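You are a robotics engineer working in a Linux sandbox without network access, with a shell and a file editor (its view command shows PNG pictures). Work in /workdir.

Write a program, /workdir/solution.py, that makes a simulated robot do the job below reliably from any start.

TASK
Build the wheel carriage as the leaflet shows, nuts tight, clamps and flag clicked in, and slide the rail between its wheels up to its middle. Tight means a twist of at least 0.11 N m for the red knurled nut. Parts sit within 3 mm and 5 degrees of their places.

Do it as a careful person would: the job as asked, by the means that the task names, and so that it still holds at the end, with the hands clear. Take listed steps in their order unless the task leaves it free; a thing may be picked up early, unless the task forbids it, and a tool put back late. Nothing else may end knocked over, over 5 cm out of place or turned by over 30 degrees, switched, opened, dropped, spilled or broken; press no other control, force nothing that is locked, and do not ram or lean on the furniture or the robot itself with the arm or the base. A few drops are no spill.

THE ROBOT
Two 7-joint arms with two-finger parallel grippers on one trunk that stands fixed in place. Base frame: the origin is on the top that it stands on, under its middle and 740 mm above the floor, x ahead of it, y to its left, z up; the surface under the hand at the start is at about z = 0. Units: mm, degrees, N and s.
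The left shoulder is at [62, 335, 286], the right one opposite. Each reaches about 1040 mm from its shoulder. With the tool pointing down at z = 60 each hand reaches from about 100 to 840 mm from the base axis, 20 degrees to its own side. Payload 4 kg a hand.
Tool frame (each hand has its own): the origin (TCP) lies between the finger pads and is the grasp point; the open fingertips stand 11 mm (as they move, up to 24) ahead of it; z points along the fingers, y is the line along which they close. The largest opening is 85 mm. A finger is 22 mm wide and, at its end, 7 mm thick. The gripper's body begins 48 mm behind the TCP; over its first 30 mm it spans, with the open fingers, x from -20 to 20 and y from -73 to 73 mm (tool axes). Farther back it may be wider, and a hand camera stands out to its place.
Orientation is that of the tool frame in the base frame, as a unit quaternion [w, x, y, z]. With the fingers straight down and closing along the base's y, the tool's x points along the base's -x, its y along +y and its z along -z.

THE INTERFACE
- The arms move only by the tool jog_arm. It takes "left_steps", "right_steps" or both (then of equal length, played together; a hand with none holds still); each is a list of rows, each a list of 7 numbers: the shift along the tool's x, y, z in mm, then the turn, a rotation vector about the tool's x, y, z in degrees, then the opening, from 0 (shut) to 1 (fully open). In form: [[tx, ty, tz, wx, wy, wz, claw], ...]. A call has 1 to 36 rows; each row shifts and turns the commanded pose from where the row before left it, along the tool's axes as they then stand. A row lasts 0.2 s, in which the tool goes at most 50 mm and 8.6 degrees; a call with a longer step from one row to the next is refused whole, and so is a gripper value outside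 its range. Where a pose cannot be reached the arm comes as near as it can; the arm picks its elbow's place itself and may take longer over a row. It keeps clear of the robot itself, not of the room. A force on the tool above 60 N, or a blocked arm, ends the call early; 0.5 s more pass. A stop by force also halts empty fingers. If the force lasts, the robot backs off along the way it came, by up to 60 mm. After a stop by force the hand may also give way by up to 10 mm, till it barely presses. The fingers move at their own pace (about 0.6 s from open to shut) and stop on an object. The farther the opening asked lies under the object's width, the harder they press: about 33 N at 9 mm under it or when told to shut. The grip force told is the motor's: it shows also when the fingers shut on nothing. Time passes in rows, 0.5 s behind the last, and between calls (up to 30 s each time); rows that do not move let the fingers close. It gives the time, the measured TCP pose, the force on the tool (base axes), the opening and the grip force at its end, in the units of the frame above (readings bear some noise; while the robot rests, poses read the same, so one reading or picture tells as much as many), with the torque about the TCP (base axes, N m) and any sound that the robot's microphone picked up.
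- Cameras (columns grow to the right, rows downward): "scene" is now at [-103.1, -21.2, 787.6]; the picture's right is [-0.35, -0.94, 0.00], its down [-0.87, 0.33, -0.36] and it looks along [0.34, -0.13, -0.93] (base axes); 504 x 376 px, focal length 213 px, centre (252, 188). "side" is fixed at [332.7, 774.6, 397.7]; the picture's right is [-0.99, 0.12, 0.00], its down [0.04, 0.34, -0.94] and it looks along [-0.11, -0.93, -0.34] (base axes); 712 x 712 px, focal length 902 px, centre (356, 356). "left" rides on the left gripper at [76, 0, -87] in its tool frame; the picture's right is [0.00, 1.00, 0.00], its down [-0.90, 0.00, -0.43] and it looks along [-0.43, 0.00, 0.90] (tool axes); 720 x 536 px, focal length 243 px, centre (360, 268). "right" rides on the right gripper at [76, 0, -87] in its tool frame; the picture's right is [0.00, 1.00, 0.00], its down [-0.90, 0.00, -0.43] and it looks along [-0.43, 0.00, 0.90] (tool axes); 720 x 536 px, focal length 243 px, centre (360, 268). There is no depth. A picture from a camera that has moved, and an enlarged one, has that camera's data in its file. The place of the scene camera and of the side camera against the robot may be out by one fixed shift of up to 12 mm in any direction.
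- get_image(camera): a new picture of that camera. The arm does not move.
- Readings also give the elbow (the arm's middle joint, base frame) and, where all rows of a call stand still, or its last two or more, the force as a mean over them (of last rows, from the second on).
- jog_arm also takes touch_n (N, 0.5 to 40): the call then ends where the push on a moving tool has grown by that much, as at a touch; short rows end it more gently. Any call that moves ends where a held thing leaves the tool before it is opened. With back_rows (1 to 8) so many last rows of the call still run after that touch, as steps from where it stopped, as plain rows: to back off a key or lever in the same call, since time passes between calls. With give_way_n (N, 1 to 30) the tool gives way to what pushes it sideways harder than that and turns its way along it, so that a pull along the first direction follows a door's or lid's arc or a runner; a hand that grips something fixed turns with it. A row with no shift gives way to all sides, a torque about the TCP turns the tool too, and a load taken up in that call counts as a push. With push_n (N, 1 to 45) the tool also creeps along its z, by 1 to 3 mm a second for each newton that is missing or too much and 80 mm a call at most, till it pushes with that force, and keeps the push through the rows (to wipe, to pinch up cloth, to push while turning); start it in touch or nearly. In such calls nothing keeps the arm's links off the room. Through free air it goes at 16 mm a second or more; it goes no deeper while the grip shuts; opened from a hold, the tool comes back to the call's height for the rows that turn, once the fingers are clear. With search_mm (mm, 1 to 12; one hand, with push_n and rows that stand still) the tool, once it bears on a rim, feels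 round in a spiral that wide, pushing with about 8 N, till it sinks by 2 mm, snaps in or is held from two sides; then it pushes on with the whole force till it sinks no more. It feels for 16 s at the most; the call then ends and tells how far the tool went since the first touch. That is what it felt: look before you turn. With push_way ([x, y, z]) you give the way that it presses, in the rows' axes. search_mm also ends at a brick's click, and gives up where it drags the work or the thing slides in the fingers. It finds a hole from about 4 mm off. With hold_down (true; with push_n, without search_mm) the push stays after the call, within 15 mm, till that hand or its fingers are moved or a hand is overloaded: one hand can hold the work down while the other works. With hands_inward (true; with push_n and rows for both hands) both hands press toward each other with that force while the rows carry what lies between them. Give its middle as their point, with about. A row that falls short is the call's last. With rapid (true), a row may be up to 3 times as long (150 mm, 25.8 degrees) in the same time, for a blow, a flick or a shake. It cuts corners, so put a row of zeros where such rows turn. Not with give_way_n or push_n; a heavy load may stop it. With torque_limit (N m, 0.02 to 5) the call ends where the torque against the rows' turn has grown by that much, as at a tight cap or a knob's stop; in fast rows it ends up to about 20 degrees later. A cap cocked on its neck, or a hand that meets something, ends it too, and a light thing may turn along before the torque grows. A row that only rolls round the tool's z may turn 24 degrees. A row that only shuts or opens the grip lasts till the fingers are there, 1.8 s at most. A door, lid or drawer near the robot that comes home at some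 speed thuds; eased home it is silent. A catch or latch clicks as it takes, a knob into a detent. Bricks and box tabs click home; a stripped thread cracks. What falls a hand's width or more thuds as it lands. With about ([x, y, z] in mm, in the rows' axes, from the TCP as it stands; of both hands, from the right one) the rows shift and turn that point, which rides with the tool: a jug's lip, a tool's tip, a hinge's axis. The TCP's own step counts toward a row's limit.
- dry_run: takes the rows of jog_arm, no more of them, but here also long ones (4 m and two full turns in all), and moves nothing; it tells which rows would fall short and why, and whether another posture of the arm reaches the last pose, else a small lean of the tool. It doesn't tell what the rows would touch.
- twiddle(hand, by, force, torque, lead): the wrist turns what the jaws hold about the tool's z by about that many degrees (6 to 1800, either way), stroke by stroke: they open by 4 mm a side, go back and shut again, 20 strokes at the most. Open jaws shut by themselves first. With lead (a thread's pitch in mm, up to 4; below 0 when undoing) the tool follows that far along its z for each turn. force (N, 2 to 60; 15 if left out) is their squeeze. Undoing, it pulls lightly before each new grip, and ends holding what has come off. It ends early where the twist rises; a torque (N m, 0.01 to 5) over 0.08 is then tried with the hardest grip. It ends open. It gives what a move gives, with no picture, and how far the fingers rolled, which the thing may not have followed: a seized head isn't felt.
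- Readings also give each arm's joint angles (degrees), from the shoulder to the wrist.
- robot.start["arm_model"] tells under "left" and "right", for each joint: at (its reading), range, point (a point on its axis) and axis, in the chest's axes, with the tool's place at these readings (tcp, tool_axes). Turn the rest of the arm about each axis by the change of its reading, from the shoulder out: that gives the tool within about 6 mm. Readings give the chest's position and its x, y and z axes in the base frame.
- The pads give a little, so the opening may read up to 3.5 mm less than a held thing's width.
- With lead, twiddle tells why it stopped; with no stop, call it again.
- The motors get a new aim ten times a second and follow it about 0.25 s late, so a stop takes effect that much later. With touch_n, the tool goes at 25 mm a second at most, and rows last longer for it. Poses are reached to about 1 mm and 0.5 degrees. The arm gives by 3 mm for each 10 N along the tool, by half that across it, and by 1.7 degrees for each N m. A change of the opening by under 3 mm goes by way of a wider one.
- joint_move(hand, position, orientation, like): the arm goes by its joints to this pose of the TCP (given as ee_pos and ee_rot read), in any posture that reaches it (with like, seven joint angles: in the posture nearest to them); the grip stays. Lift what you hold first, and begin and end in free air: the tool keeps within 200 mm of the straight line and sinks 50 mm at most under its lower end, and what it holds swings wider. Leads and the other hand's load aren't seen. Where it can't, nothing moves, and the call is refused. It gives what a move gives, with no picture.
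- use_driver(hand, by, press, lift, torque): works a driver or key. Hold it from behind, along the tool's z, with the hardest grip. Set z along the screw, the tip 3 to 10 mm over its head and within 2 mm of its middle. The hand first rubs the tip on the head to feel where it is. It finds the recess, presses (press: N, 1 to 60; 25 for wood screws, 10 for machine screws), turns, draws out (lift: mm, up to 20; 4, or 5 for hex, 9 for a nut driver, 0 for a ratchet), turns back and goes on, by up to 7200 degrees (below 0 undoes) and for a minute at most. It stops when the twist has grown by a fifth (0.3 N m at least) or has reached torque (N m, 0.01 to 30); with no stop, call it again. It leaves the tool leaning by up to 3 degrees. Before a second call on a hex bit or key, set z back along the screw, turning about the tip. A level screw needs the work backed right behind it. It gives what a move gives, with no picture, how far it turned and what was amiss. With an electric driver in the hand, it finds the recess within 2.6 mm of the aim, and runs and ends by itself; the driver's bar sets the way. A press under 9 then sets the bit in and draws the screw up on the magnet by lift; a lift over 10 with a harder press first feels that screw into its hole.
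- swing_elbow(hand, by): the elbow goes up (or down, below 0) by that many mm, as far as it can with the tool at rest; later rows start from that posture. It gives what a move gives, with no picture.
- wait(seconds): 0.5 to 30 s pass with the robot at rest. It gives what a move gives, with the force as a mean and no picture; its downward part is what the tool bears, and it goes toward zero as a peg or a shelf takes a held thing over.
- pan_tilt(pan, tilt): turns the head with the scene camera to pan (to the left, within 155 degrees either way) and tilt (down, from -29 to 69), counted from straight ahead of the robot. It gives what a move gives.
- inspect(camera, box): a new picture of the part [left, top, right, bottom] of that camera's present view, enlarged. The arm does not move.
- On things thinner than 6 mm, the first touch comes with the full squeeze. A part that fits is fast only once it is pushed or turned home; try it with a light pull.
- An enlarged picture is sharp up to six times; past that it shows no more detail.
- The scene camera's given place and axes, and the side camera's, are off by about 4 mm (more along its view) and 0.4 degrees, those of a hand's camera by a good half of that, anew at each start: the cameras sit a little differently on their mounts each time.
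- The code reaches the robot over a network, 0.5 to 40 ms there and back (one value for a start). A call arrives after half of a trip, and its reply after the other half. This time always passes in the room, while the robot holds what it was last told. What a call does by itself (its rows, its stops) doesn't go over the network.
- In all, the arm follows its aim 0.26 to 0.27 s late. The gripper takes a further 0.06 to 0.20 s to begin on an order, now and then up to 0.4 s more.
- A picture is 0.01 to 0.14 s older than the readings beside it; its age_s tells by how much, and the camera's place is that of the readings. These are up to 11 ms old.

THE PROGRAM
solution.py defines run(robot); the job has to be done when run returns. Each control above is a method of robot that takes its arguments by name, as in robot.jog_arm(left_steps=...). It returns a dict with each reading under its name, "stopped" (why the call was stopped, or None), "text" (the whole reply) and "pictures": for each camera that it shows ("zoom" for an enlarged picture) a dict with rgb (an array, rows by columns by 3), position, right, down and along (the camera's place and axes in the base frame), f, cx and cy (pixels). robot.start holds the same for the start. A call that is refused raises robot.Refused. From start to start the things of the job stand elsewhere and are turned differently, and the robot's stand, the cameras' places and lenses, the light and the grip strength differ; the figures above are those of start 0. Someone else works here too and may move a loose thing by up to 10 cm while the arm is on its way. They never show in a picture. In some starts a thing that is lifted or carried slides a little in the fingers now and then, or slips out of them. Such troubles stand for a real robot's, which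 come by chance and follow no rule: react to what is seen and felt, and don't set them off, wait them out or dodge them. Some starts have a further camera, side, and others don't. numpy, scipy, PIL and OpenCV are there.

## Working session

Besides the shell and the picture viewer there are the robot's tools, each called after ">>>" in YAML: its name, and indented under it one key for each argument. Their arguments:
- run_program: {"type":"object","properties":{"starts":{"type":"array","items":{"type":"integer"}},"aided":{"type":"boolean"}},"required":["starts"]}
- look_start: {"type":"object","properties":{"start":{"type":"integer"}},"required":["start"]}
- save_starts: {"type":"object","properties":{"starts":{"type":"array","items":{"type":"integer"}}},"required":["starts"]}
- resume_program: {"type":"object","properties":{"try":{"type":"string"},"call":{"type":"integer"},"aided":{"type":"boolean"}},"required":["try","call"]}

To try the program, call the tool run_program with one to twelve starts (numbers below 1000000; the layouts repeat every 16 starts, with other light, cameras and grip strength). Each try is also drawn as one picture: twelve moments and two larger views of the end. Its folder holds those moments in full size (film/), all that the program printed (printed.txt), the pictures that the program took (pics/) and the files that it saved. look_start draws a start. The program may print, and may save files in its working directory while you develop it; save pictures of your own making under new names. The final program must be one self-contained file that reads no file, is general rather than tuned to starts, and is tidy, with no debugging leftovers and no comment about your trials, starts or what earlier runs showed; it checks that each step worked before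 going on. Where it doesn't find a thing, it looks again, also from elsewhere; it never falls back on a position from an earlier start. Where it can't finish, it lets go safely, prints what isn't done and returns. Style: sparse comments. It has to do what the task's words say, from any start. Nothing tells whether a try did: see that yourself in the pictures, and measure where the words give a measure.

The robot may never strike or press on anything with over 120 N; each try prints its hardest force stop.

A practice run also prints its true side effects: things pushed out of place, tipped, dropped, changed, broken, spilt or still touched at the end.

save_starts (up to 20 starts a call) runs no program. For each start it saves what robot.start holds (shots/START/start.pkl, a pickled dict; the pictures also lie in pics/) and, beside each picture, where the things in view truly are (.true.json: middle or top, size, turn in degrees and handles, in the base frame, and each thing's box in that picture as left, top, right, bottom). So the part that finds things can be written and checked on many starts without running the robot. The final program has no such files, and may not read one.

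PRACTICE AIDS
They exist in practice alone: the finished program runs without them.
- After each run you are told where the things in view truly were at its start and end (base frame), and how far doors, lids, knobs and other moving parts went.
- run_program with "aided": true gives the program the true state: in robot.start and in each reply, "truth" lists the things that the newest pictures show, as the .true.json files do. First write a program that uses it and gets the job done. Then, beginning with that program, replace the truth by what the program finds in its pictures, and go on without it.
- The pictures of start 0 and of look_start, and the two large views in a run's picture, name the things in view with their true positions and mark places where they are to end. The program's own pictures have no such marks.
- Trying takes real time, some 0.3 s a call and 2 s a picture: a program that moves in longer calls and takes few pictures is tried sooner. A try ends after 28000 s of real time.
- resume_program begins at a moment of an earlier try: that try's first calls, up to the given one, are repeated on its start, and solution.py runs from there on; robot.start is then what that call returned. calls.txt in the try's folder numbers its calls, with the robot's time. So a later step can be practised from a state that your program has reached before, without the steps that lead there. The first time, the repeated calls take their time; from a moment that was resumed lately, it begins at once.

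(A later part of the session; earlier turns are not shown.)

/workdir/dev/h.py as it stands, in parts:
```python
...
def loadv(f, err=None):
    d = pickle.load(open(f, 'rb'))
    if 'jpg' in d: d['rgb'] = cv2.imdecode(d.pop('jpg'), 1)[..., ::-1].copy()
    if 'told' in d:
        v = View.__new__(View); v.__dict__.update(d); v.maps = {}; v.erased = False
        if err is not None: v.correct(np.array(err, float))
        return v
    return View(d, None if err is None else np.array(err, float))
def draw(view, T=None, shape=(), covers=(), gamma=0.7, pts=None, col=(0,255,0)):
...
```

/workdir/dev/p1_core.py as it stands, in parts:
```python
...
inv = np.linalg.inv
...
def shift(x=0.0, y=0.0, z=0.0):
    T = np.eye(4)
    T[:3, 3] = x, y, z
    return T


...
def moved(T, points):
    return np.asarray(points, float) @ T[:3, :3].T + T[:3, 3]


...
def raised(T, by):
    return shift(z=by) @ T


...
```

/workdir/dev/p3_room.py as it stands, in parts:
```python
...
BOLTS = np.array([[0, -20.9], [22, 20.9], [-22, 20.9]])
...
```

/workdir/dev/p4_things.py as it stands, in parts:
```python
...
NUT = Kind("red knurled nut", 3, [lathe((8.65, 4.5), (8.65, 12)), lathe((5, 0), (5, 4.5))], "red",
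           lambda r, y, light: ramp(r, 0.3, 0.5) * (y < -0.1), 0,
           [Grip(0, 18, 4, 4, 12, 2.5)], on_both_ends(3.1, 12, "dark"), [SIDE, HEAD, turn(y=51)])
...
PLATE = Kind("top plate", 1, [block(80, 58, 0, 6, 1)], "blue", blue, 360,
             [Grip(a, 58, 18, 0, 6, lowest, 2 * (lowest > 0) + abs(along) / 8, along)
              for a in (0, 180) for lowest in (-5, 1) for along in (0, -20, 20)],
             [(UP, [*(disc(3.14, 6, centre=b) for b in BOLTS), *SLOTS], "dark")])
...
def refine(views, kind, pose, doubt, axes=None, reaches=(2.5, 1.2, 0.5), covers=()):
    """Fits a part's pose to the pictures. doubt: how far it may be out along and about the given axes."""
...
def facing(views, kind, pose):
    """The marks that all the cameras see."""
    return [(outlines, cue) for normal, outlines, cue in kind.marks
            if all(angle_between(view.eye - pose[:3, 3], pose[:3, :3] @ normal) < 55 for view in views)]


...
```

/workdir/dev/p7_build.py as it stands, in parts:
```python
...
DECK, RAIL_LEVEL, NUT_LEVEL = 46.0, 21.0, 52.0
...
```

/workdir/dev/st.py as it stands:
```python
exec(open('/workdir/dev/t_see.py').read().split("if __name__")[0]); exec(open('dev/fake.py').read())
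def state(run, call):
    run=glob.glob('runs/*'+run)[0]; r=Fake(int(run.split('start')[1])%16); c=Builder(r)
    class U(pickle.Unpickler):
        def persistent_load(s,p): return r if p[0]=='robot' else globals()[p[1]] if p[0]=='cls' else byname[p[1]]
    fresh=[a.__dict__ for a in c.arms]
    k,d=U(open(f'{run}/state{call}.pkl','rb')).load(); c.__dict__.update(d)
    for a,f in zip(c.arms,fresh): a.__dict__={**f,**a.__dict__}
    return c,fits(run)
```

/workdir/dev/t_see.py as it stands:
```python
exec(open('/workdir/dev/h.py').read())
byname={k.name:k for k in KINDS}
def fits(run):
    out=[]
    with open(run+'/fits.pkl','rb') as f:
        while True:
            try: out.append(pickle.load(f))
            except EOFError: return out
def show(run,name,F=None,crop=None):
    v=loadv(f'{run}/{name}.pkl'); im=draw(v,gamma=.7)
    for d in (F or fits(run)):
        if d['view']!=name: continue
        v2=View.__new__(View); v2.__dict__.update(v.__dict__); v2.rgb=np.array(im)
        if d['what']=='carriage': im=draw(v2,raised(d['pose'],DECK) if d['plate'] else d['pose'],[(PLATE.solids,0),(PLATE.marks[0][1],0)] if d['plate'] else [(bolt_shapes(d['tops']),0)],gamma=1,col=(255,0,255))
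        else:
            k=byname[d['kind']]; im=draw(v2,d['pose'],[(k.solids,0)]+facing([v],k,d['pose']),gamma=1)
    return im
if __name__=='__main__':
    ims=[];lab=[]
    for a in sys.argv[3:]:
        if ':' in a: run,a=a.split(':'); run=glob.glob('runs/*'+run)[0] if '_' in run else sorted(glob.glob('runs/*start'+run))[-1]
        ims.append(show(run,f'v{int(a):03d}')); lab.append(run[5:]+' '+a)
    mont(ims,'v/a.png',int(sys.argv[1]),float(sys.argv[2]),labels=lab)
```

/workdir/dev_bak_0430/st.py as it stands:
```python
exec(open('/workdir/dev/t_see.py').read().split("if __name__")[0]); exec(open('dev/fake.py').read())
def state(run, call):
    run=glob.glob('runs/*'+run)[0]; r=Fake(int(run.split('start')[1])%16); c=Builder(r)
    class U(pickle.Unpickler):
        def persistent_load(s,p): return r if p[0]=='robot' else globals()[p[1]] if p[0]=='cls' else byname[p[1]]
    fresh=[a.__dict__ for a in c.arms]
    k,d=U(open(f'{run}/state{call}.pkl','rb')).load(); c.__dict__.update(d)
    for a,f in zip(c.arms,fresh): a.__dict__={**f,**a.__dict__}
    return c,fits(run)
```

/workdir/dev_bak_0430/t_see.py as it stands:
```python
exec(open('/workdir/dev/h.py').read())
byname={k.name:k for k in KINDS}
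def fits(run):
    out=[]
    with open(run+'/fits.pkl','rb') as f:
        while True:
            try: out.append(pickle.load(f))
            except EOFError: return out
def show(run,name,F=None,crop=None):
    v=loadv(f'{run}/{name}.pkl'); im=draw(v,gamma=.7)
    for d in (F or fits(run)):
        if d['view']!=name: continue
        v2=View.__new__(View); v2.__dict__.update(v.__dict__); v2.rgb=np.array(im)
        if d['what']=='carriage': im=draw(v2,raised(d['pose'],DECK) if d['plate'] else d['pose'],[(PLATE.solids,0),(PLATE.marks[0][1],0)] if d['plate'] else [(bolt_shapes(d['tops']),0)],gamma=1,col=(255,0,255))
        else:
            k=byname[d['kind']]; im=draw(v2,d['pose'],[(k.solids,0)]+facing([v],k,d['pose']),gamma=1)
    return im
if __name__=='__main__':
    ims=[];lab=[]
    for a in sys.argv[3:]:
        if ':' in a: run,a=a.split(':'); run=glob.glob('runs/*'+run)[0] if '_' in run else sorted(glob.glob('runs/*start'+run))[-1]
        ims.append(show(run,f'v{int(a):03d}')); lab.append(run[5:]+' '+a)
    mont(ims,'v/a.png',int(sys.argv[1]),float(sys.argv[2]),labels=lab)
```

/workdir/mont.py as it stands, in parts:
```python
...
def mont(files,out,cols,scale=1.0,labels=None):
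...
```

>>> run_program:
  starts: [81,95,82,85,89,90,91,92,93,94,86,80]

```text
start 81: the program ran to its end; ended at 1260 s after 567 calls; force stops 0; side effects: none; picture: runs/033_start81/film.png
truly, at the start (base frame, mm): round spacer middle [394.0, 139.0, 5.0], turned -9.0 degrees; guide wheel middle [269.0, 217.0, 5.0], turned -66.0 degrees; round spacer middle [236.0, 154.0, 5.0], turned -169.0 degrees; round spacer middle [342.0, 236.0, 5.0], turned 103.0 degrees; guide wheel middle [449.0, 207.0, 5.0], turned -67.0 degrees; round spacer middle [159.0, 256.0, 5.0], turned 151.0 degrees; guide wheel middle [202.0, 322.0, 5.0], turned -57.0 degrees; round spacer middle [117.0, 138.0, 5.0], turned 29.0 degrees; hex spacer middle [394.0, 33.0, 5.0], turned -174.0 degrees; top plate middle [421.0, -93.0, 18.0], turned -124.0 degrees; slotted rail middle [462.0, 75.0, 10.0], turned -89.0 degrees; red knurled nut middle [253.0, -51.0, 6.0], turned -58.0 degrees; red knurled nut middle [192.0, -4.0, 6.0], turned -105.0 degrees; red knurled nut middle [247.0, -98.0, 6.0], turned -124.0 degrees; belt clamp middle [372.0, -138.0, 16.0], turned -124.0 degrees; belt clamp middle [337.0, -163.0, 15.0], turned 50.0 degrees
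truly, at the end (base frame, mm): round spacer middle [317.0, 82.0, 21.0], turned -28.0 degrees; guide wheel middle [274.0, 60.0, 31.0], turned -63.0 degrees; round spacer middle [317.0, 37.0, 21.0], turned -169.0 degrees; round spacer middle [274.0, 59.0, 41.0], turned 107.0 degrees; guide wheel middle [317.0, 38.0, 31.0], turned -73.0 degrees; round spacer middle [317.0, 81.0, 41.0], turned 136.0 degrees; guide wheel middle [317.0, 82.0, 31.0], turned -28.0 degrees; round spacer middle [317.0, 38.0, 41.0], turned 24.0 degrees; hex spacer middle [274.0, 60.0, 21.0], turned -148.0 degrees; top plate middle [295.0, 59.0, 49.0], turned -90.0 degrees; slotted rail middle [296.0, 59.0, 30.0], turned -89.0 degrees; red knurled nut middle [275.0, 60.0, 59.0], turned -50.0 degrees; red knurled nut middle [316.0, 38.0, 59.0], turned -98.0 degrees; red knurled nut middle [316.0, 82.0, 59.0], turned -119.0 degrees; belt clamp middle [281.0, 30.0, 56.0], turned -90.0 degrees; belt clamp middle [281.0, 88.0, 56.0], turned 90.0 degrees
567 calls 1260 s; real 2232 []

start 95: the program ran to its end; ended at 1320 s after 620 calls; force stops 0; side effects: none; picture: runs/033_start95/film.png
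truly, at the start (base frame, mm): round spacer middle [375.0, -1.0, 5.0], turned -12.0 degrees; guide wheel middle [420.0, 297.0, 5.0], turned 32.0 degrees; round spacer middle [375.0, 333.0, 5.0], turned -62.0 degrees; round spacer middle [367.0, 283.0, 5.0], turned -127.0 degrees; guide wheel middle [461.0, 192.0, 5.0], turned -111.0 degrees; round spacer middle [587.0, 277.0, 5.0], turned -10.0 degrees; guide wheel middle [537.0, 265.0, 5.0], turned -170.0 degrees; round spacer middle [583.0, 376.0, 5.0], turned -41.0 degrees; hex spacer middle [243.0, 305.0, 5.0], turned 155.0 degrees; top plate middle [259.0, 54.0, 18.0], turned -156.0 degrees; slotted rail middle [487.0, 125.0, 10.0], turned -122.0 degrees; red knurled nut middle [165.0, 195.0, 6.0], turned -152.0 degrees; red knurled nut middle [216.0, 154.0, 6.0], turned -154.0 degrees; red knurled nut middle [122.0, 124.0, 6.0], turned -128.0 degrees; belt clamp middle [193.0, 42.0, 16.0], turned -156.0 degrees; belt clamp middle [161.0, 28.0, 16.0], turned -156.0 degrees
truly, at the end (base frame, mm): round spacer middle [307.0, 202.0, 41.0], turned -77.0 degrees; guide wheel middle [321.0, 156.0, 31.0], turned -129.0 degrees; round spacer middle [353.0, 187.0, 21.0], turned 175.0 degrees; round spacer middle [321.0, 156.0, 21.0], turned 96.0 degrees; guide wheel middle [307.0, 202.0, 31.0], turned -173.0 degrees; round spacer middle [321.0, 156.0, 41.0], turned -174.0 degrees; guide wheel middle [353.0, 187.0, 31.0], turned 40.0 degrees; round spacer middle [352.0, 187.0, 41.0], turned 175.0 degrees; hex spacer middle [307.0, 202.0, 21.0], turned -167.0 degrees; top plate middle [322.0, 187.0, 49.0], turned -135.0 degrees; slotted rail middle [322.0, 187.0, 30.0], turned -134.0 degrees; red knurled nut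 middle [321.0, 157.0, 59.0], turned -150.0 degrees; red knurled nut middle [307.0, 202.0, 59.0], turned -150.0 degrees; red knurled nut middle [352.0, 188.0, 59.0], turned -128.0 degrees; belt clamp middle [292.0, 177.0, 56.0], turned -135.0 degrees; belt clamp middle [333.0, 218.0, 56.0], turned -136.0 degrees
620 calls 1320 s; real 2265 ['the sensor flag does not click in', 'the belt clamp does not click in']

start 82: the program ran to its end; ended at 1433 s after 666 calls; force stops 0; side effects: none; picture: runs/033_start82/film.png
truly, at the start (base frame, mm): round spacer middle [151.0, -115.0, 5.0], turned -127.0 degrees; guide wheel middle [257.0, 136.0, 5.0], turned -111.0 degrees; round spacer middle [74.0, 36.0, 5.0], turned 93.0 degrees; round spacer middle [315.0, 117.0, 5.0], turned 57.0 degrees; guide wheel middle [334.0, 184.0, 5.0], turned -125.0 degrees; round spacer middle [294.0, -74.0, 5.0], turned 21.0 degrees; guide wheel middle [419.0, 243.0, 5.0], turned -83.0 degrees; round spacer middle [256.0, 232.0, 5.0], turned -72.0 degrees; hex spacer middle [450.0, 323.0, 5.0], turned 176.0 degrees; top plate middle [324.0, -176.0, 18.0], turned -102.0 degrees; slotted rail middle [400.0, 47.0, 10.0], turned -81.0 degrees; red knurled nut middle [58.0, -56.0, 6.0], turned -159.0 degrees; red knurled nut middle [201.0, -112.0, 6.0], turned -115.0 degrees; red knurled nut middle [104.0, -189.0, 6.0], turned -53.0 degrees; belt clamp middle [295.0, -237.0, 16.0], turned -102.0 degrees; belt clamp middle [288.0, -271.0, 16.0], turned -102.0 degrees
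truly, at the end (base frame, mm): round spacer middle [224.0, 10.0, 41.0], turned -124.0 degrees; guide wheel middle [224.0, 10.0, 31.0], turned -110.0 degrees; round spacer middle [267.0, -12.0, 41.0], turned 94.0 degrees; round spacer middle [267.0, 32.0, 21.0], turned 53.0 degrees; guide wheel middle [267.0, -12.0, 31.0], turned -123.0 degrees; round spacer middle [267.0, -11.0, 21.0], turned 49.0 degrees; guide wheel middle [267.0, 32.0, 31.0], turned -84.0 degrees; round spacer middle [267.0, 32.0, 41.0], turned -73.0 degrees; hex spacer middle [224.0, 10.0, 21.0], turned -146.0 degrees; top plate middle [245.0, 11.0, 49.0], turned -90.0 degrees; slotted rail middle [246.0, 10.0, 30.0], turned -90.0 degrees; red knurled nut middle [266.0, -12.0, 59.0], turned -155.0 degrees; red knurled nut middle [225.0, 10.0, 59.0], turned -113.0 degrees; red knurled nut middle [266.0, 32.0, 59.0], turned -50.0 degrees; belt clamp middle [231.0, -19.0, 56.0], turned -90.0 degrees; belt clamp middle [231.0, 39.0, 56.0], turned -90.0 degrees
666 calls 1433 s; real 2240 ['the hex spacer is not between the fingers']

start 85: the program ran to its end; ended at 1261 s after 564 calls; force stops 0; side effects: none; picture: runs/033_start85/film.png
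truly, at the start (base frame, mm): round spacer middle [249.0, -119.0, 5.0], turned 30.0 degrees; guide wheel middle [191.0, 176.0, 5.0], turned -64.0 degrees; round spacer middle [233.0, -158.0, 5.0], turned 78.0 degrees; round spacer middle [115.0, -74.0, 5.0], turned 162.0 degrees; guide wheel middle [256.0, 113.0, 5.0], turned -74.0 degrees; round spacer middle [88.0, 63.0, 5.0], turned -20.0 degrees; guide wheel middle [293.0, 179.0, 5.0], turned -37.0 degrees; round spacer middle [312.0, 90.0, 5.0], turned 87.0 degrees; hex spacer middle [125.0, 24.0, 5.0], turned -48.0 degrees; top plate middle [337.0, -178.0, 18.0], turned -99.0 degrees; slotted rail middle [359.0, 62.0, 10.0], turned -81.0 degrees; red knurled nut middle [68.0, -33.0, 6.0], turned -106.0 degrees; red knurled nut middle [103.0, -129.0, 6.0], turned -90.0 degrees; red knurled nut middle [172.0, -89.0, 6.0], turned -80.0 degrees; belt clamp middle [311.0, -239.0, 16.0], turned -99.0 degrees; belt clamp middle [306.0, -274.0, 16.0], turned -99.0 degrees
truly, at the end (base frame, mm): round spacer middle [266.0, 32.0, 21.0], turned 31.0 degrees; guide wheel middle [267.0, -12.0, 31.0], turned -68.0 degrees; round spacer middle [267.0, 32.0, 41.0], turned 74.0 degrees; round spacer middle [224.0, 10.0, 41.0], turned 164.0 degrees; guide wheel middle [224.0, 10.0, 31.0], turned -72.0 degrees; round spacer middle [267.0, -12.0, 41.0], turned -23.0 degrees; guide wheel middle [267.0, 32.0, 31.0], turned -41.0 degrees; round spacer middle [266.0, -12.0, 21.0], turned -3.0 degrees; hex spacer middle [224.0, 10.0, 21.0], turned -30.0 degrees; top plate middle [245.0, 10.0, 49.0], turned -89.0 degrees; slotted rail middle [246.0, 10.0, 30.0], turned 90.0 degrees; red knurled nut middle [266.0, -12.0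, 59.0], turned -104.0 degrees; red knurled nut middle [266.0, 32.0, 59.0], turned -91.0 degrees; red knurled nut middle [225.0, 10.0, 59.0], turned -79.0 degrees; belt clamp middle [232.0, -19.0, 56.0], turned -88.0 degrees; belt clamp middle [231.0, 39.0, 56.0], turned -90.0 degrees
564 calls 1260 s; real 2200 ['the hex spacer is not between the fingers']

start 89: the program ran to its end; ended at 1328 s after 593 calls; force stops 0; side effects: none; picture: runs/033_start89/film.png
truly, at the start (base frame, mm): round spacer middle [184.0, -514.0, 5.0], turned 58.0 degrees; guide wheel middle [221.0, -158.0, 5.0], turned -20.0 degrees; round spacer middle [288.0, -493.0, 5.0], turned -112.0 degrees; round spacer middle [320.0, -200.0, 5.0], turned 80.0 degrees; guide wheel middle [160.0, -132.0, 5.0], turned -33.0 degrees; round spacer middle [328.0, -414.0, 5.0], turned -153.0 degrees; guide wheel middle [186.0, -36.0, 5.0], turned -17.0 degrees; round spacer middle [213.0, -334.0, 5.0], turned 110.0 degrees; hex spacer middle [267.0, 17.0, 5.0], turned 129.0 degrees; top plate middle [472.0, -306.0, 18.0], turned -70.0 degrees; slotted rail middle [352.0, -142.0, 10.0], turned -46.0 degrees; red knurled nut middle [362.0, -382.0, 6.0], turned -155.0 degrees; red knurled nut middle [188.0, -458.0, 6.0], turned -37.0 degrees; red knurled nut middle [407.0, -477.0, 6.0], turned -12.0 degrees; belt clamp middle [480.0, -373.0, 16.0], turned -70.0 degrees; belt clamp middle [492.0, -406.0, 16.0], turned -70.0 degrees
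truly, at the end (base frame, mm): round spacer middle [272.0, -248.0, 41.0], turned 51.0 degrees; guide wheel middle [257.0, -294.0, 31.0], turned 87.0 degrees; round spacer middle [303.0, -279.0, 41.0], turned -136.0 degrees; round spacer middle [271.0, -248.0, 21.0], turned 79.0 degrees; guide wheel middle [303.0, -279.0, 31.0], turned -56.0 degrees; round spacer middle [257.0, -294.0, 41.0], turned -52.0 degrees; guide wheel middle [272.0, -248.0, 31.0], turned -24.0 degrees; round spacer middle [303.0, -280.0, 21.0], turned -115.0 degrees; hex spacer middle [257.0, -293.0, 21.0], turned 140.0 degrees; top plate middle [272.0, -278.0, 49.0], turned -45.0 degrees; slotted rail middle [273.0, -279.0, 30.0], turned -45.0 degrees; red knurled nut middle [258.0, -294.0, 59.0], turned -135.0 degrees; red knurled nut middle [303.0, -280.0, 59.0], turned -31.0 degrees; red knurled nut middle [272.0, -248.0, 59.0], turned -2.0 degrees; belt clamp middle [283.0, -309.0, 56.0], turned -45.0 degrees; belt clamp middle [242.0, -268.0, 56.0], turned 135.0 degrees
593 calls 1328 s; real 2387 []

start 90: the program ran to its end; ended at 1236 s after 563 calls; force stops 0; side effects: none; picture: runs/033_start90/film.png
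truly, at the start (base frame, mm): round spacer middle [198.0, -154.0, 5.0], turned -8.0 degrees; guide wheel middle [183.0, -85.0, 5.0], turned -80.0 degrees; round spacer middle [353.0, -103.0, 5.0], turned 144.0 degrees; round spacer middle [168.0, -283.0, 5.0], turned -165.0 degrees; guide wheel middle [261.0, -57.0, 5.0], turned -63.0 degrees; round spacer middle [420.0, -156.0, 5.0], turned -56.0 degrees; guide wheel middle [176.0, -17.0, 5.0], turned -82.0 degrees; round spacer middle [271.0, 92.0, 5.0], turned 28.0 degrees; hex spacer middle [220.0, 23.0, 5.0], turned 144.0 degrees; top plate middle [500.0, -222.0, 18.0], turned -52.0 degrees; slotted rail middle [408.0, -55.0, 10.0], turned -39.0 degrees; red knurled nut middle [379.0, -275.0, 6.0], turned -71.0 degrees; red knurled nut middle [443.0, -318.0, 6.0], turned -24.0 degrees; red knurled nut middle [475.0, -382.0, 6.0], turned -10.0 degrees; belt clamp middle [527.0, -283.0, 16.0], turned -52.0 degrees; belt clamp middle [549.0, -310.0, 16.0], turned -52.0 degrees
truly, at the end (base frame, mm): round spacer middle [307.0, -143.0, 21.0], turned -114.0 degrees; guide wheel middle [339.0, -173.0, 31.0], turned -80.0 degrees; round spacer middle [339.0, -173.0, 21.0], turned 145.0 degrees; round spacer middle [338.0, -173.0, 41.0], turned -167.0 degrees; guide wheel middle [293.0, -188.0, 31.0], turned -64.0 degrees; round spacer middle [293.0, -188.0, 41.0], turned -58.0 degrees; guide wheel middle [308.0, -142.0, 31.0], turned -83.0 degrees; round spacer middle [308.0, -142.0, 41.0], turned 29.0 degrees; hex spacer middle [293.0, -188.0, 21.0], turned 136.0 degrees; top plate middle [308.0, -172.0, 49.0], turned -45.0 degrees; slotted rail middle [308.0, -173.0, 30.0], turned -45.0 degrees; red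 knurled nut middle [293.0, -188.0, 59.0], turned -70.0 degrees; red knurled nut middle [338.0, -174.0, 59.0], turned -21.0 degrees; red knurled nut middle [307.0, -143.0, 59.0], turned -8.0 degrees; belt clamp middle [319.0, -203.0, 56.0], turned -45.0 degrees; belt clamp middle [277.0, -162.0, 56.0], turned -45.0 degrees
563 calls 1236 s; real 2286 []

start 91: the program ran to its end; ended at 1286 s after 571 calls; force stops 0; side effects: none; picture: runs/033_start91/film.png
truly, at the start (base frame, mm): round spacer middle [254.0, -107.0, 5.0], turned -107.0 degrees; guide wheel middle [268.0, 113.0, 5.0], turned 113.0 degrees; round spacer middle [277.0, 163.0, 5.0], turned -10.0 degrees; round spacer middle [276.0, 308.0, 5.0], turned -95.0 degrees; guide wheel middle [353.0, 181.0, 5.0], turned -117.0 degrees; round spacer middle [205.0, 116.0, 5.0], turned 49.0 degrees; guide wheel middle [322.0, 234.0, 5.0], turned -90.0 degrees; round spacer middle [435.0, 188.0, 5.0], turned -179.0 degrees; top plate middle [356.0, -164.0, 18.0], turned -96.0 degrees; slotted rail middle [427.0, 43.0, 10.0], turned -87.0 degrees; red knurled nut middle [127.0, -78.0, 6.0], turned -93.0 degrees; red knurled nut middle [198.0, -94.0, 6.0], turned 15.0 degrees; red knurled nut middle [149.0, -221.0, 6.0], turned 20.0 degrees; belt clamp middle [334.0, -227.0, 16.0], turned -96.0 degrees; belt clamp middle [287.0, -253.0, 7.0], turned 77.0 degrees; sensor flag middle [368.0, -248.0, 21.0], turned -96.0 degrees
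truly, at the end (base frame, mm): round spacer middle [267.0, 32.0, 21.0], turned -21.0 degrees; guide wheel middle [224.0, 9.0, 31.0], turned 110.0 degrees; round spacer middle [225.0, 9.0, 41.0], turned -11.0 degrees; round spacer middle [267.0, 32.0, 41.0], turned -159.0 degrees; guide wheel middle [267.0, -12.0, 31.0], turned -164.0 degrees; round spacer middle [266.0, -12.0, 21.0], turned -28.0 degrees; guide wheel middle [267.0, 32.0, 31.0], turned -156.0 degrees; round spacer middle [266.0, -13.0, 41.0], turned 138.0 degrees; top plate middle [246.0, 9.0, 49.0], turned -90.0 degrees; slotted rail middle [246.0, 9.0, 30.0], turned 91.0 degrees; red knurled nut middle [266.0, -12.0, 59.0], turned -86.0 degrees; red knurled nut middle [225.0, 10.0, 59.0], turned 18.0 degrees; red knurled nut middle [266.0, 32.0, 59.0], turned 28.0 degrees; belt clamp middle [232.0, -20.0, 56.0], turned -89.0 degrees; belt clamp middle [232.0, 38.0, 56.0], turned -89.0 degrees; sensor flag middle [265.0, 9.0, 61.0], turned -90.0 degrees
571 calls 1286 s; real 2355 []

start 92: the program ran to its end; ended at 1380 s after 607 calls; force stops 0; side effects: none; picture: runs/033_start92/film.png
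truly, at the start (base frame, mm): round spacer middle [444.0, -392.0, 5.0], turned 106.0 degrees; guide wheel middle [162.0, -175.0, 5.0], turned -6.0 degrees; round spacer middle [321.0, -147.0, 5.0], turned 161.0 degrees; round spacer middle [357.0, -167.0, 5.0], turned -99.0 degrees; guide wheel middle [129.0, -68.0, 5.0], turned -138.0 degrees; round spacer middle [336.0, -14.0, 5.0], turned -169.0 degrees; guide wheel middle [208.0, -87.0, 5.0], turned -71.0 degrees; round spacer middle [165.0, -104.0, 5.0], turned 23.0 degrees; hex spacer middle [90.0, -1.0, 5.0], turned -150.0 degrees; top plate middle [472.0, -252.0, 18.0], turned -36.0 degrees; slotted rail middle [284.0, -40.0, 10.0], turned -39.0 degrees; red knurled nut middle [256.0, -380.0, 6.0], turned -43.0 degrees; red knurled nut middle [333.0, -291.0, 6.0], turned -51.0 degrees; red knurled nut middle [285.0, -361.0, 6.0], turned -45.0 degrees; belt clamp middle [515.0, -303.0, 16.0], turned -36.0 degrees; belt clamp middle [581.0, -345.0, 10.0], turned 37.0 degrees
truly, at the end (base frame, mm): round spacer middle [272.0, -178.0, 41.0], turned 105.0 degrees; guide wheel middle [257.0, -223.0, 31.0], turned -3.0 degrees; round spacer middle [303.0, -209.0, 21.0], turned 113.0 degrees; round spacer middle [272.0, -178.0, 21.0], turned -174.0 degrees; guide wheel middle [272.0, -177.0, 31.0], turned -143.0 degrees; round spacer middle [303.0, -209.0, 41.0], turned -172.0 degrees; guide wheel middle [303.0, -209.0, 31.0], turned -72.0 degrees; round spacer middle [258.0, -223.0, 41.0], turned 25.0 degrees; hex spacer middle [257.0, -223.0, 21.0], turned -161.0 degrees; top plate middle [273.0, -209.0, 49.0], turned -45.0 degrees; slotted rail middle [274.0, -209.0, 30.0], turned -45.0 degrees; red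 knurled nut middle [272.0, -178.0, 59.0], turned -35.0 degrees; red knurled nut middle [258.0, -223.0, 59.0], turned -44.0 degrees; red knurled nut middle [303.0, -209.0, 59.0], turned -38.0 degrees; belt clamp middle [283.0, -239.0, 56.0], turned -46.0 degrees; belt clamp middle [243.0, -198.0, 56.0], turned 135.0 degrees
607 calls 1380 s; real 2257 ['the nut is not tight on the plate', 'the nut is not tight on the plate']

start 93: the program ran to its end; ended at 1391 s after 598 calls; force stops 0; side effects: none; picture: runs/033_start93/film.png
truly, at the start (base frame, mm): round spacer middle [185.0, 275.0, 5.0], turned 139.0 degrees; guide wheel middle [302.0, -53.0, 5.0], turned 81.0 degrees; round spacer middle [115.0, -158.0, 5.0], turned 81.0 degrees; round spacer middle [80.0, 208.0, 5.0], turned -112.0 degrees; guide wheel middle [189.0, 146.0, 5.0], turned -116.0 degrees; round spacer middle [348.0, -61.0, 5.0], turned 14.0 degrees; guide wheel middle [329.0, 220.0, 5.0], turned -72.0 degrees; round spacer middle [262.0, -128.0, 5.0], turned 66.0 degrees; hex spacer middle [245.0, 99.0, 5.0], turned 151.0 degrees; top plate middle [219.0, -227.0, 18.0], turned -99.0 degrees; slotted rail middle [331.0, 83.0, 10.0], turned -93.0 degrees; red knurled nut middle [47.0, -181.0, 6.0], turned 144.0 degrees; red knurled nut middle [103.0, -92.0, 6.0], turned -64.0 degrees; red knurled nut middle [91.0, -192.0, 6.0], turned -108.0 degrees; belt clamp middle [192.0, -289.0, 16.0], turned -99.0 degrees; belt clamp middle [187.0, -324.0, 16.0], turned -99.0 degrees
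truly, at the end (base frame, mm): round spacer middle [217.0, -19.0, 41.0], turned -138.0 degrees; guide wheel middle [174.0, -41.0, 31.0], turned 79.0 degrees; round spacer middle [217.0, -18.0, 21.0], turned 103.0 degrees; round spacer middle [217.0, -63.0, 41.0], turned -80.0 degrees; guide wheel middle [217.0, -63.0, 31.0], turned -83.0 degrees; round spacer middle [174.0, -40.0, 41.0], turned 12.0 degrees; guide wheel middle [217.0, -18.0, 31.0], turned 13.0 degrees; round spacer middle [217.0, -63.0, 21.0], turned 98.0 degrees; hex spacer middle [174.0, -41.0, 21.0], turned 150.0 degrees; top plate middle [195.0, -41.0, 49.0], turned -90.0 degrees; slotted rail middle [196.0, -40.0, 30.0], turned 90.0 degrees; red knurled nut middle [216.0, -18.0, 59.0], turned 152.0 degrees; red knurled nut middle [174.0, -40.0, 59.0], turned -58.0 degrees; red knurled nut middle [216.0, -62.0, 59.0], turned -102.0 degrees; belt clamp middle [181.0, -70.0, 56.0], turned -90.0 degrees; belt clamp middle [181.0, -12.0, 56.0], turned -91.0 degrees
598 calls 1391 s; real 2254 ['the hex spacer is not between the fingers']

start 94: the program ran to its end; ended at 1258 s after 549 calls; force stops 0; side effects: none; picture: runs/033_start94/film.png
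truly, at the start (base frame, mm): round spacer middle [281.0, -52.0, 5.0], turned -170.0 degrees; guide wheel middle [254.0, 66.0, 5.0], turned -87.0 degrees; round spacer middle [204.0, 67.0, 5.0], turned 26.0 degrees; round spacer middle [272.0, -125.0, 5.0], turned 19.0 degrees; guide wheel middle [223.0, 141.0, 5.0], turned 25.0 degrees; round spacer middle [110.0, -105.0, 5.0], turned 77.0 degrees; guide wheel middle [284.0, 167.0, 5.0], turned -56.0 degrees; round spacer middle [148.0, 92.0, 5.0], turned 178.0 degrees; hex spacer middle [63.0, -78.0, 5.0], turned -85.0 degrees; top plate middle [286.0, -208.0, 18.0], turned -119.0 degrees; slotted rail middle [360.0, 30.0, 10.0], turned -90.0 degrees; red knurled nut middle [160.0, -141.0, 6.0], turned -81.0 degrees; red knurled nut middle [147.0, -195.0, 6.0], turned -54.0 degrees; red knurled nut middle [94.0, -142.0, 6.0], turned -98.0 degrees; belt clamp middle [241.0, -257.0, 16.0], turned -119.0 degrees; belt clamp middle [207.0, -284.0, 15.0], turned -31.0 degrees
truly, at the end (base frame, mm): round spacer middle [217.0, -19.0, 41.0], turned 8.0 degrees; guide wheel middle [174.0, -40.0, 31.0], turned -153.0 degrees; round spacer middle [217.0, -19.0, 21.0], turned 83.0 degrees; round spacer middle [174.0, -40.0, 41.0], turned -44.0 degrees; guide wheel middle [217.0, -62.0, 31.0], turned 89.0 degrees; round spacer middle [216.0, -63.0, 21.0], turned 47.0 degrees; guide wheel middle [217.0, -18.0, 31.0], turned 84.0 degrees; round spacer middle [217.0, -62.0, 41.0], turned -118.0 degrees; hex spacer middle [175.0, -41.0, 21.0], turned -92.0 degrees; top plate middle [196.0, -41.0, 49.0], turned -90.0 degrees; slotted rail middle [196.0, -40.0, 30.0], turned -91.0 degrees; red knurled nut middle [174.0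, -40.0, 59.0], turned -80.0 degrees; red knurled nut middle [216.0, -18.0, 59.0], turned -32.0 degrees; red knurled nut middle [216.0, -62.0, 59.0], turned -77.0 degrees; belt clamp middle [182.0, -70.0, 56.0], turned -90.0 degrees; belt clamp middle [182.0, -12.0, 56.0], turned -90.0 degrees
549 calls 1258 s; real 2164 ['the round spacer is not between the fingers']

start 86: the program ran to its end; ended at 1356 s after 616 calls; force stops 0; side effects: none; picture: runs/033_start86/film.png
truly, at the start (base frame, mm): round spacer middle [265.0, -49.0, 5.0], turned 110.0 degrees; guide wheel middle [319.0, -151.0, 5.0], turned -171.0 degrees; round spacer middle [519.0, -218.0, 5.0], turned 11.0 degrees; round spacer middle [107.0, -94.0, 5.0], turned -51.0 degrees; guide wheel middle [254.0, -137.0, 5.0], turned 147.0 degrees; round spacer middle [90.0, -172.0, 5.0], turned -26.0 degrees; guide wheel middle [231.0, -91.0, 5.0], turned -45.0 degrees; round spacer middle [432.0, -254.0, 5.0], turned 153.0 degrees; hex spacer middle [252.0, -234.0, 5.0], turned -166.0 degrees; top plate middle [496.0, -410.0, 18.0], turned -29.0 degrees; slotted rail middle [415.0, -145.0, 10.0], turned -50.0 degrees; red knurled nut middle [228.0, -445.0, 6.0], turned 39.0 degrees; red knurled nut middle [374.0, -393.0, 6.0], turned -75.0 degrees; red knurled nut middle [312.0, -438.0, 6.0], turned -83.0 degrees; belt clamp middle [545.0, -456.0, 16.0], turned -29.0 degrees; belt clamp middle [576.0, -473.0, 16.0], turned -29.0 degrees
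truly, at the end (base frame, mm): round spacer middle [328.0, -294.0, 41.0], turned 5.0 degrees; guide wheel middle [328.0, -294.0, 31.0], turned 113.0 degrees; round spacer middle [342.0, -249.0, 21.0], turned 7.0 degrees; round spacer middle [343.0, -248.0, 41.0], turned -75.0 degrees; guide wheel middle [374.0, -279.0, 31.0], turned -169.0 degrees; round spacer middle [374.0, -280.0, 41.0], turned 29.0 degrees; guide wheel middle [343.0, -248.0, 31.0], turned -71.0 degrees; round spacer middle [374.0, -279.0, 21.0], turned -169.0 degrees; hex spacer middle [328.0, -294.0, 21.0], turned -165.0 degrees; top plate middle [343.0, -278.0, 49.0], turned -45.0 degrees; slotted rail middle [343.0, -279.0, 30.0], turned 136.0 degrees; red knurled nut middle [342.0, -249.0, 59.0], turned 47.0 degrees; red knurled nut middle [328.0, -294.0, 59.0], turned -75.0 degrees; red knurled nut middle [373.0, -280.0, 59.0], turned -79.0 degrees; belt clamp middle [353.0, -309.0, 56.0], turned -45.0 degrees; belt clamp middle [312.0, -268.0, 56.0], turned -44.0 degrees
616 calls 1356 s; real 2274 ['the guide wheel is not between the fingers']

start 80: the program ran to its end; ended at 1370 s after 618 calls; force stops 0; side effects: none; picture: runs/033_start80/film.png
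truly, at the start (base frame, mm): round spacer middle [105.0, -145.0, 5.0], turned -13.0 degrees; guide wheel middle [204.0, 130.0, 5.0], turned 12.0 degrees; round spacer middle [368.0, -171.0, 5.0], turned -142.0 degrees; round spacer middle [150.0, 101.0, 5.0], turned -128.0 degrees; guide wheel middle [302.0, 150.0, 5.0], turned -77.0 degrees; round spacer middle [221.0, -101.0, 5.0], turned 37.0 degrees; guide wheel middle [197.0, 193.0, 5.0], turned -104.0 degrees; round spacer middle [298.0, 272.0, 5.0], turned -90.0 degrees; hex spacer middle [136.0, 154.0, 5.0], turned -16.0 degrees; top plate middle [267.0, -190.0, 18.0], turned -87.0 degrees; slotted rail middle [391.0, 28.0, 10.0], turned -95.0 degrees; red knurled nut middle [153.0, -44.0, 6.0], turned -106.0 degrees; red knurled nut middle [133.0, -90.0, 6.0], turned 38.0 degrees; red knurled nut middle [160.0, -203.0, 6.0], turned -102.0 degrees; belt clamp middle [254.0, -256.0, 16.0], turned -87.0 degrees; belt clamp middle [256.0, -291.0, 16.0], turned -87.0 degrees
truly, at the end (base frame, mm): round spacer middle [224.0, 9.0, 41.0], turned 173.0 degrees; guide wheel middle [224.0, 9.0, 31.0], turned -164.0 degrees; round spacer middle [267.0, -12.0, 41.0], turned -156.0 degrees; round spacer middle [267.0, 31.0, 21.0], turned -138.0 degrees; guide wheel middle [267.0, -13.0, 31.0], turned -111.0 degrees; round spacer middle [267.0, -13.0, 21.0], turned 30.0 degrees; guide wheel middle [267.0, 31.0, 31.0], turned -85.0 degrees; round spacer middle [267.0, 31.0, 41.0], turned -40.0 degrees; hex spacer middle [224.0, 9.0, 21.0], turned -30.0 degrees; top plate middle [245.0, 9.0, 49.0], turned -90.0 degrees; slotted rail middle [246.0, 9.0, 30.0], turned 90.0 degrees; red knurled nut middle [225.0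, 10.0, 59.0], turned -108.0 degrees; red knurled nut middle [266.0, -13.0, 59.0], turned 41.0 degrees; red knurled nut middle [266.0, 31.0, 59.0], turned -98.0 degrees; belt clamp middle [231.0, -20.0, 56.0], turned -90.0 degrees; belt clamp middle [231.0, 38.0, 56.0], turned -90.0 degrees
618 calls 1370 s; real 2340 ['the round spacer is not between the fingers']
```

```bash
cd /workdir; n=$(grep -n "click_in sensor" runs/033_start95/log.txt | head -1 | cut -d: -f1); sed -n "$n,\$p" runs/033_start95/log.txt | grep -v " go \| best \| jump " | cut -c1-210 | head -120
```

```text
[428 1053s] ===== click_in sensor flag (0, 18.56) real 1958
[434 1059s] examine v067 True flag [192.    2.8  21. ] tilt 0 yaw 25 sc 2.38
[441 1070s] picked v068 sensor flag w 11.8 11.8 hold [ 1.9  0.  16.4] r [ 0.  -0.2  0. ]
[446 1074s] hold v069 moved [-0.3 -0.1  0. ] 0.0deg w 11.8 shares [1.0] pres 0.39
[446 1074s] carriage v069 [0.1 0.9] -0.1deg [0.81]
[447 1077s] lower to 55.0 f6: +2.4 side [-2.9  0.7] F [-0.7 -1.4  3.5] 
[447 1077s] TROUBLE the sensor flag does not click in
[447 1077s] BACK OFF
[452 1082s] hold v070 moved [ 0.  -0.1  0. ] 0.0deg w 11.8 shares [1.0] pres 0.36
[453 1085s] lower to -3.0 f3: +3.2 side [-1.2  0.2] F [0.1 0.7 0.9] STOP
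[461 1093s] examine v072 True flag [395.3 112.2  15.1] tilt 0 yaw 44 sc 2.35
[468 1104s] picked v073 sensor flag w 12.1 12.1 hold [ 0.7  0.  16.8] r [ 0.   0.1 -0. ]
[473 1107s] hold v074 moved [0.1 0.2 0. ] 0.0deg w 12.1 shares [1.0] pres 0.26
[473 1107s] carriage v074 [-0.  -0.4] 0.0deg [0.92]
[474 1110s] lower to 55.0 f6: +0.6 side [-0.3 -0.2] F [0.5 0.1 0.5] 
[475 1111s] lower to 55.0 f6: +1.1 side [-0.2 -0.1] F [-1.   0.4 -0.6] 
[477 1113s] lower to 50.0 f3: +-1.3 side [ 0.  -0.2] F [-0.8  0.1 -1.2] 
[478 1115s] jog_arm the right tool went since the first touch: [0.1, 0.1, -0.7] | heard: snap | stopped in row 3 (right hand): it sank and bears again, or is held from two sides; the commanded pose is now the m
[481 1119s] ===== click_in belt clamp (29, -14) real 2016
[487 1126s] examine v076 True clamp [192.7  42.7  15.8] tilt 0 yaw 25 sc 2.70
[494 1136s] picked v077 belt clamp w 20.0 20.0 hold [ 0.3 -0.  27.5] r [ 0.  -0.1  0. ]
[499 1140s] hold v078 moved [ 0.  -0.1 -0. ] 0.0deg w 20.0 shares [0.76] pres 0.91
[499 1140s] carriage v078 [-0.8 -0.3] -0.1deg [1.0]
[500 1142s] lower to 55.0 f6: +0.9 side [1.4 0.2] F [-0.3 -0.8 -0.7] 
[501 1143s] lower to 55.0 f6: +0.9 side [ 0.  -0.1] F [-0.6 -0.2 -0.1] 
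[503 1146s] lower to 50.0 f3: +0.2 side [-0.6 -1.1] F [ 1.  -0.2 -0.4] 
[504 1148s] jog_arm the right tool went since the first touch: [0.2, 0.3, -0.1] | heard: snap | stopped in row 3 (right hand): it sank and bears again, or is held from two sides; the commanded pose is now the m
[507 1152s] ===== click_in belt clamp (-29, -14) real 2045
[513 1158s] examine v080 True clamp [160.8  28.1  15.6] tilt 0 yaw 24 sc 2.69
[520 1169s] picked v081 belt clamp w 19.8 19.8 hold [ 0.5  0.  27.5] r [-0. -0. -0.]
[525 1174s] hold v082 moved [ 0.  -0.2  0. ] 0.0deg w 19.8 shares [0.56] pres 0.88
[525 1174s] carriage v082 [0.2 0.1] -0.2deg [0.94]
[526 1177s] lower to 55.0 f6: +2.2 side [-1.6  2.2] F [-0.8 -1.3  0.7] 
[526 1177s] TROUBLE the belt clamp does not click in
[526 1177s] BACK OFF
[531 1182s] hold v083 moved [-0.1  0.   0. ] 0.0deg w 19.8 shares [0.71] pres 0.91
[532 1186s] lower to -3.0 f3: +2.5 side [0.1 1.7] F [-1.2 -0.1  0.5] STOP
[540 1194s] examine v085 True clamp [397.1 113.5   9.9] tilt 0 yaw 45 sc 2.69
[547 1206s] picked v086 belt clamp w 19.6 19.6 hold [-1.1 -0.  27.5] r [-0.  0.  0.]
[552 1210s] hold v087 moved [ 0.  -0.1  0. ] 0.0deg w 19.6 shares [0.75] pres 0.89
[552 1210s] carriage v087 [-0.1 -0.3] -0.1deg [0.96]
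[553 1213s] lower to 55.0 f6: +-1.5 side [ 0.7 -1.5] F [ 0.5 -0.1 -0.2] 
[554 1214s] lower to 55.0 f6: +-0.3 side [ 0.5 -0.3] F [ 0.1 -0.1  0.4] 
[556 1216s] lower to 50.0 f3: +1.4 side [-0.3  0.9] F [-0.3  0.2  0.5] 
[557 1218s] jog_arm the right tool went since the first touch: [0.2, 0.3, -0.7] | heard: snap | stopped in row 3 (right hand): it sank and bears again, or is held from two sides; the commanded pose is now the m
[560 1222s] ===== fit_rail real 2109
[563 1224s] examine v088 True rail [486.9 125.3  10. ] tilt 0 yaw 58 sc 2.33
[570 1233s] picked v089 slotted rail w 20.1 20.1 hold [61.6 -0.  14.8] r [ 0.  -0.4  0. ]
[574 1236s] rail hold v090 [ 0.  -0.1 -0. ] [-0.   0.   0.1]
[575 1239s] lower to 20.6 f6: +-1.4 side [0.4 0.7] F [ 0.4  0.1 -0.3] 
[576 1240s] lower to 20.6 f6: +-0.7 side [0.4 0.7] F [ 0.6  0.  -0.5] 
[578 1244s] lower to 20.6 f7: +0.7 side [-0.1 -1.3] F [-0.1  0.6 -1.5] 
[579 1249s] lower to 20.6 f7: +1.3 side [-0.8 -0.8] F [-0.6 -0.9 -2.2] 
[580 1253s] lower to 20.6 f7: +1.0 side [-0.4 -0.9] F [ 0.2  0.3 -1.8] 
[581 1254s] lower to 20.6 f7: +0.9 side [-0.3 -0.7] F [ 0.   0.3 -0.9] 
[591 1268s] carriage v092 [ 0.  -0.3] 0.1deg [0.72]
[591 1268s] see rail v092 [ 2.3  0.9 28.7] [ 0.  -0.1  0.3] [0.49, 0.49, 0.49] C-jig [-0.9 -1.4] 0.3
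[599 1283s] rail hold v093 [-0. -0.  0.] [-0.   0.  -0.2]
[600 1284s] lower to 20.6 f6: +1.3 side [ 0.9 -1.4] F [ 0.6 -0.1 -1.1] 
[601 1285s] lower to 20.6 f6: +0.8 side [-0.3 -0.8] F [-0.5  0.2 -1. ] 
[603 1289s] lower to 20.6 f7: +-0.5 side [ 0.3 -0.4] F [-0.1  0.2 -0.9] 
[604 1294s] lower to 20.6 f7: +-0.9 side [-1.7 -0.8] F [-0.2 -1.7  0.5] 
[605 1298s] lower to 20.6 f7: +-0.7 side [0.  1.2] F [ 1.3 -0.8 -1.6] 
[606 1299s] lower to 20.6 f7: +-0.7 side [-0.3 -0. ] F [ 0.  -1.2 -1.1] 
[616 1314s] carriage v095 [0.1 0.3] 0.1deg [0.58]
[616 1314s] see rail v095 [-0.   0.6 29.3] [ 0.  -0.8  0.9] [0.51, 0.51, 0.51] C-jig [-0.8 -1.1] 0.4
[616 1314s] ===== g real 2262
[616 1314s] BACK OFF
[618 1316s] ===== park real 2263
```

```bash
cd /workdir && n=$(grep -n "screw_on" runs/033_start92/log.txt | head -1 | cut -d: -f1); sed -n "$n,\$p" runs/033_start92/log.txt | grep -v " best \| jump \|lower to" | cut -c1-260 | awk '/click_in/{exit} {print}'
```

```text
[293 395s] ===== screw_on 0 real 486
[295 396s] go right [ 334.  -291.8   96. ] yaw -30 swing 0 True off [-1.4 -0.3 -0.2] J [-12  20 -24 134  17  28 -55]
[296 396s] examine v048 True nut [ 333.4 -290.9    6. ] tilt 0 yaw 0 sc 2.60
[299 398s] go right [ 333.4 -290.9   73.8] yaw -30 swing 0 True off [-1.3  1.1 -0.6] J [ -8  24 -20 136  20  23 -59]
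[303 405s] picked v049 red knurled nut w 18.0 18.0 hold [ 1.2  0.  20.1] r [0.  0.3 0. ]
[306 408s] go right [ 256.9 -222.3  114.2] yaw -30 swing 0 True off [1.1 0.3 0.5] J [  2  13 -30 140  12  30 -71]
[308 409s] hold v050 moved [-0.1 -0.2  0. ] 0.0deg w 18.0 shares [0.85] pres 0.93
[308 409s] carriage v050 [ 0.  -0.4] -0.4deg [0.82]
[315 418s] BACK OFF
[319 425s] go right [  99.8 -556.4  400. ] yaw -80 swing 0 True off [-0.  -0.7  1.2] J [-38 -15  30 100   8  93 -13]
[324 433s] go left [ 257.4 -223.   124.7] yaw -45 swing 0 True off [0.8 0.4 1. ] J [ 58  49 -25  69  20  66 -39]
[326 434s] carriage v051 [-0.6  0.1] -0.1deg [0.82]
[329 499s] twiddle fingers rolled: 940.0 | strokes: 6
[330 569s] twiddle fingers rolled: 890.0 | strokes: 6
[331 609s] twiddle fingers rolled: 328.0 | strokes: 4 | stopped: the twist at the wrist rose to the torque asked for
[334 611s] TROUBLE the nut is not tight on the plate
[334 611s] BACK OFF
[336 614s] BACK OFF
[343 621s] go left [ 256.  -222.1  122.6] yaw 165 swing 0 True off [-0.4  0.3 -0.2] J [ 69  47  -3  70   2  63 123]
[345 622s] carriage v054 [ 0.4 -0.8] 0.5deg [0.72]
[348 641s] twiddle fingers rolled: 48.0 | strokes: 2 | stopped: the twist at the wrist rose to the torque asked for
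[351 644s] TROUBLE the nut is not tight on the plate
[351 644s] BACK OFF
[353 646s] BACK OFF
[358 649s] go left [ 255.8 -223.   122.6] yaw 165 swing 0 True off [0.2 0.2 0.3] J [ 66  47  -8  70   6  63 120]
[360 650s] carriage v057 [0.1 0.3] 0.1deg [0.81]
[363 669s] twiddle fingers rolled: 48.0 | strokes: 2 | stopped: the twist at the wrist rose to the torque asked for
[366 671s] ===== screw_on 1 real 1147
[368 674s] go left [ 278.7 -341.9   94. ] yaw 180 swing 12 True off [-0.9 -0.1 -0.1] J [ 68  57  -9  55  10  56 103]
[369 674s] examine v060 True nut [ 283.9 -360.1    6. ] tilt 0 yaw 0 sc 2.58
[372 676s] go left [ 279.3 -358.8   74.8] yaw 165 swing 11 True off [-0.   0.1 -0.5] J [ 75  67  -7  36  17  72 113]
[376 682s] picked v061 red knurled nut w 17.5 17.5 hold [ 6.  -0.  21.5] r [-0.  11.1 -0. ]
[379 685s] go left [ 302.8 -209.1  116.2] yaw 165 swing 11 True off [-0.9 -0.6 -0.1] J [ 67  44  -6  78  17  52 113]
[381 687s] hold v062 moved [-0.  -0.4  0. ] 0.0deg w 17.5 shares [0.84] pres 0.91
[381 687s] carriage v062 [0.3 0.5] 0.1deg [1.0]
[388 696s] BACK OFF
[393 701s] go left [ 301.7 -208.5  124.9] yaw 165 swing 0 True off [ 0.3 -0.6  0. ] J [ 59  48 -13  68  11  65 122]
[395 702s] carriage v063 [-1.   0.6] -0.6deg [0.86]
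[398 777s] twiddle fingers rolled: 960.0 | strokes: 6
[399 847s] twiddle fingers rolled: 900.0 | strokes: 6
[400 885s] twiddle fingers rolled: 276.0 | strokes: 4 | stopped: the twist at the wrist rose to the torque asked for
[403 888s] ===== screw_on 2 real 1662
[405 891s] go left [ 250.  -361.4   94. ] yaw -120 swing 12 True off [ 0.3 -0.8  0.9] J [ 67  60 -20  51  21  59  35]
[406 891s] examine v066 True nut [ 255.1 -379.7    6. ] tilt 0 yaw 0 sc 2.56
[409 893s] go left [ 257.5 -375.6   74.8] yaw -120 swing 11 True off [-0.8 -0.4 -0.3] J [ 64  69 -25  36  16  69  43]
[413 899s] picked v067 red knurled nut w 17.5 17.5 hold [-6.6  0.  22.9] r [ -0.  -11.3   0. ]
[416 902s] go left [ 269.4 -178.2  117.7] yaw -120 swing 11 True off [0.3 0.6 0.4] J [ 45  43 -29  88  14  47  45]
[418 904s] hold v068 moved [-0.1 -0.   0. ] 0.0deg w 17.5 shares [0.64] pres 0.89
[418 904s] carriage v068 [ 0.9 -0.9] 0.0deg [0.89]
[425 913s] BACK OFF
[430 918s] go left [ 270.4 -177.8  125.5] yaw -120 swing 0 True off [0.1 0.2 0. ] J [ 55  44 -23  79  19  60  39]
[432 919s] carriage v069 [-0.3  0.2] 0.6deg [0.78]
[435 983s] twiddle fingers rolled: 860.0 | strokes: 6
[436 1053s] twiddle fingers rolled: 900.0 | strokes: 6
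[437 1103s] twiddle fingers rolled: 405.0 | strokes: 5 | stopped: the twist at the wrist rose to the torque asked for
```

```bash
cd /workdir && cat > dev/t_n2.py <<'E'
exec(open('/workdir/dev/st.py').read())
run='runs/033_start92'
F=fits(run); ims=[]
for name,cn in (('v053','v051'),('v056','v054'),('v059','v057')):
    C=[d for d in F if d['view']==cn and d['what']=='carriage'][0]['pose']
    v=loadv(f'{run}/{name}.pkl')
    share,seen=refine([v], NUT, C @ shift(*BOLTS[0], NUT_LEVEL + 1), [0.5, 0.5, 5, 0, 0, 0])
    print(name,share,(inv(C)@seen)[:3,3], v.camera[:3,2])
    ims.append(draw(v,seen,[(NUT.solids,0)]+facing([v],NUT,seen)))
    share,deck=refine([v], PLATE, raised(C, DECK), [1, 1, 0, 0, 0, 1.5], covers=[moved(seen,s) for s in NUT.solids]); print(share,(inv(C)@deck)[:3,3])
mont(ims,'v/a.png',3,0.7)
E
python3 dev/t_n2.py
```

```text
v053 0.9072847682119205 [  0.42 -21.49  54.8 ] [ 0.4  -0.09 -0.91]
0.8082595870206489 [ 0.84 -0.55 46.  ]
v056 0.9072847682119205 [ -0.32 -20.71  54.76] [ 0.42 -0.1  -0.9 ]
0.8546511627906976 [ 0.07  0.25 46.  ]
v059 0.9006622516556292 [ -0.36 -20.91  53.98] [ 0.43 -0.1  -0.9 ]
0.8170731707317073 [-0.55  0.7  46.  ]
```

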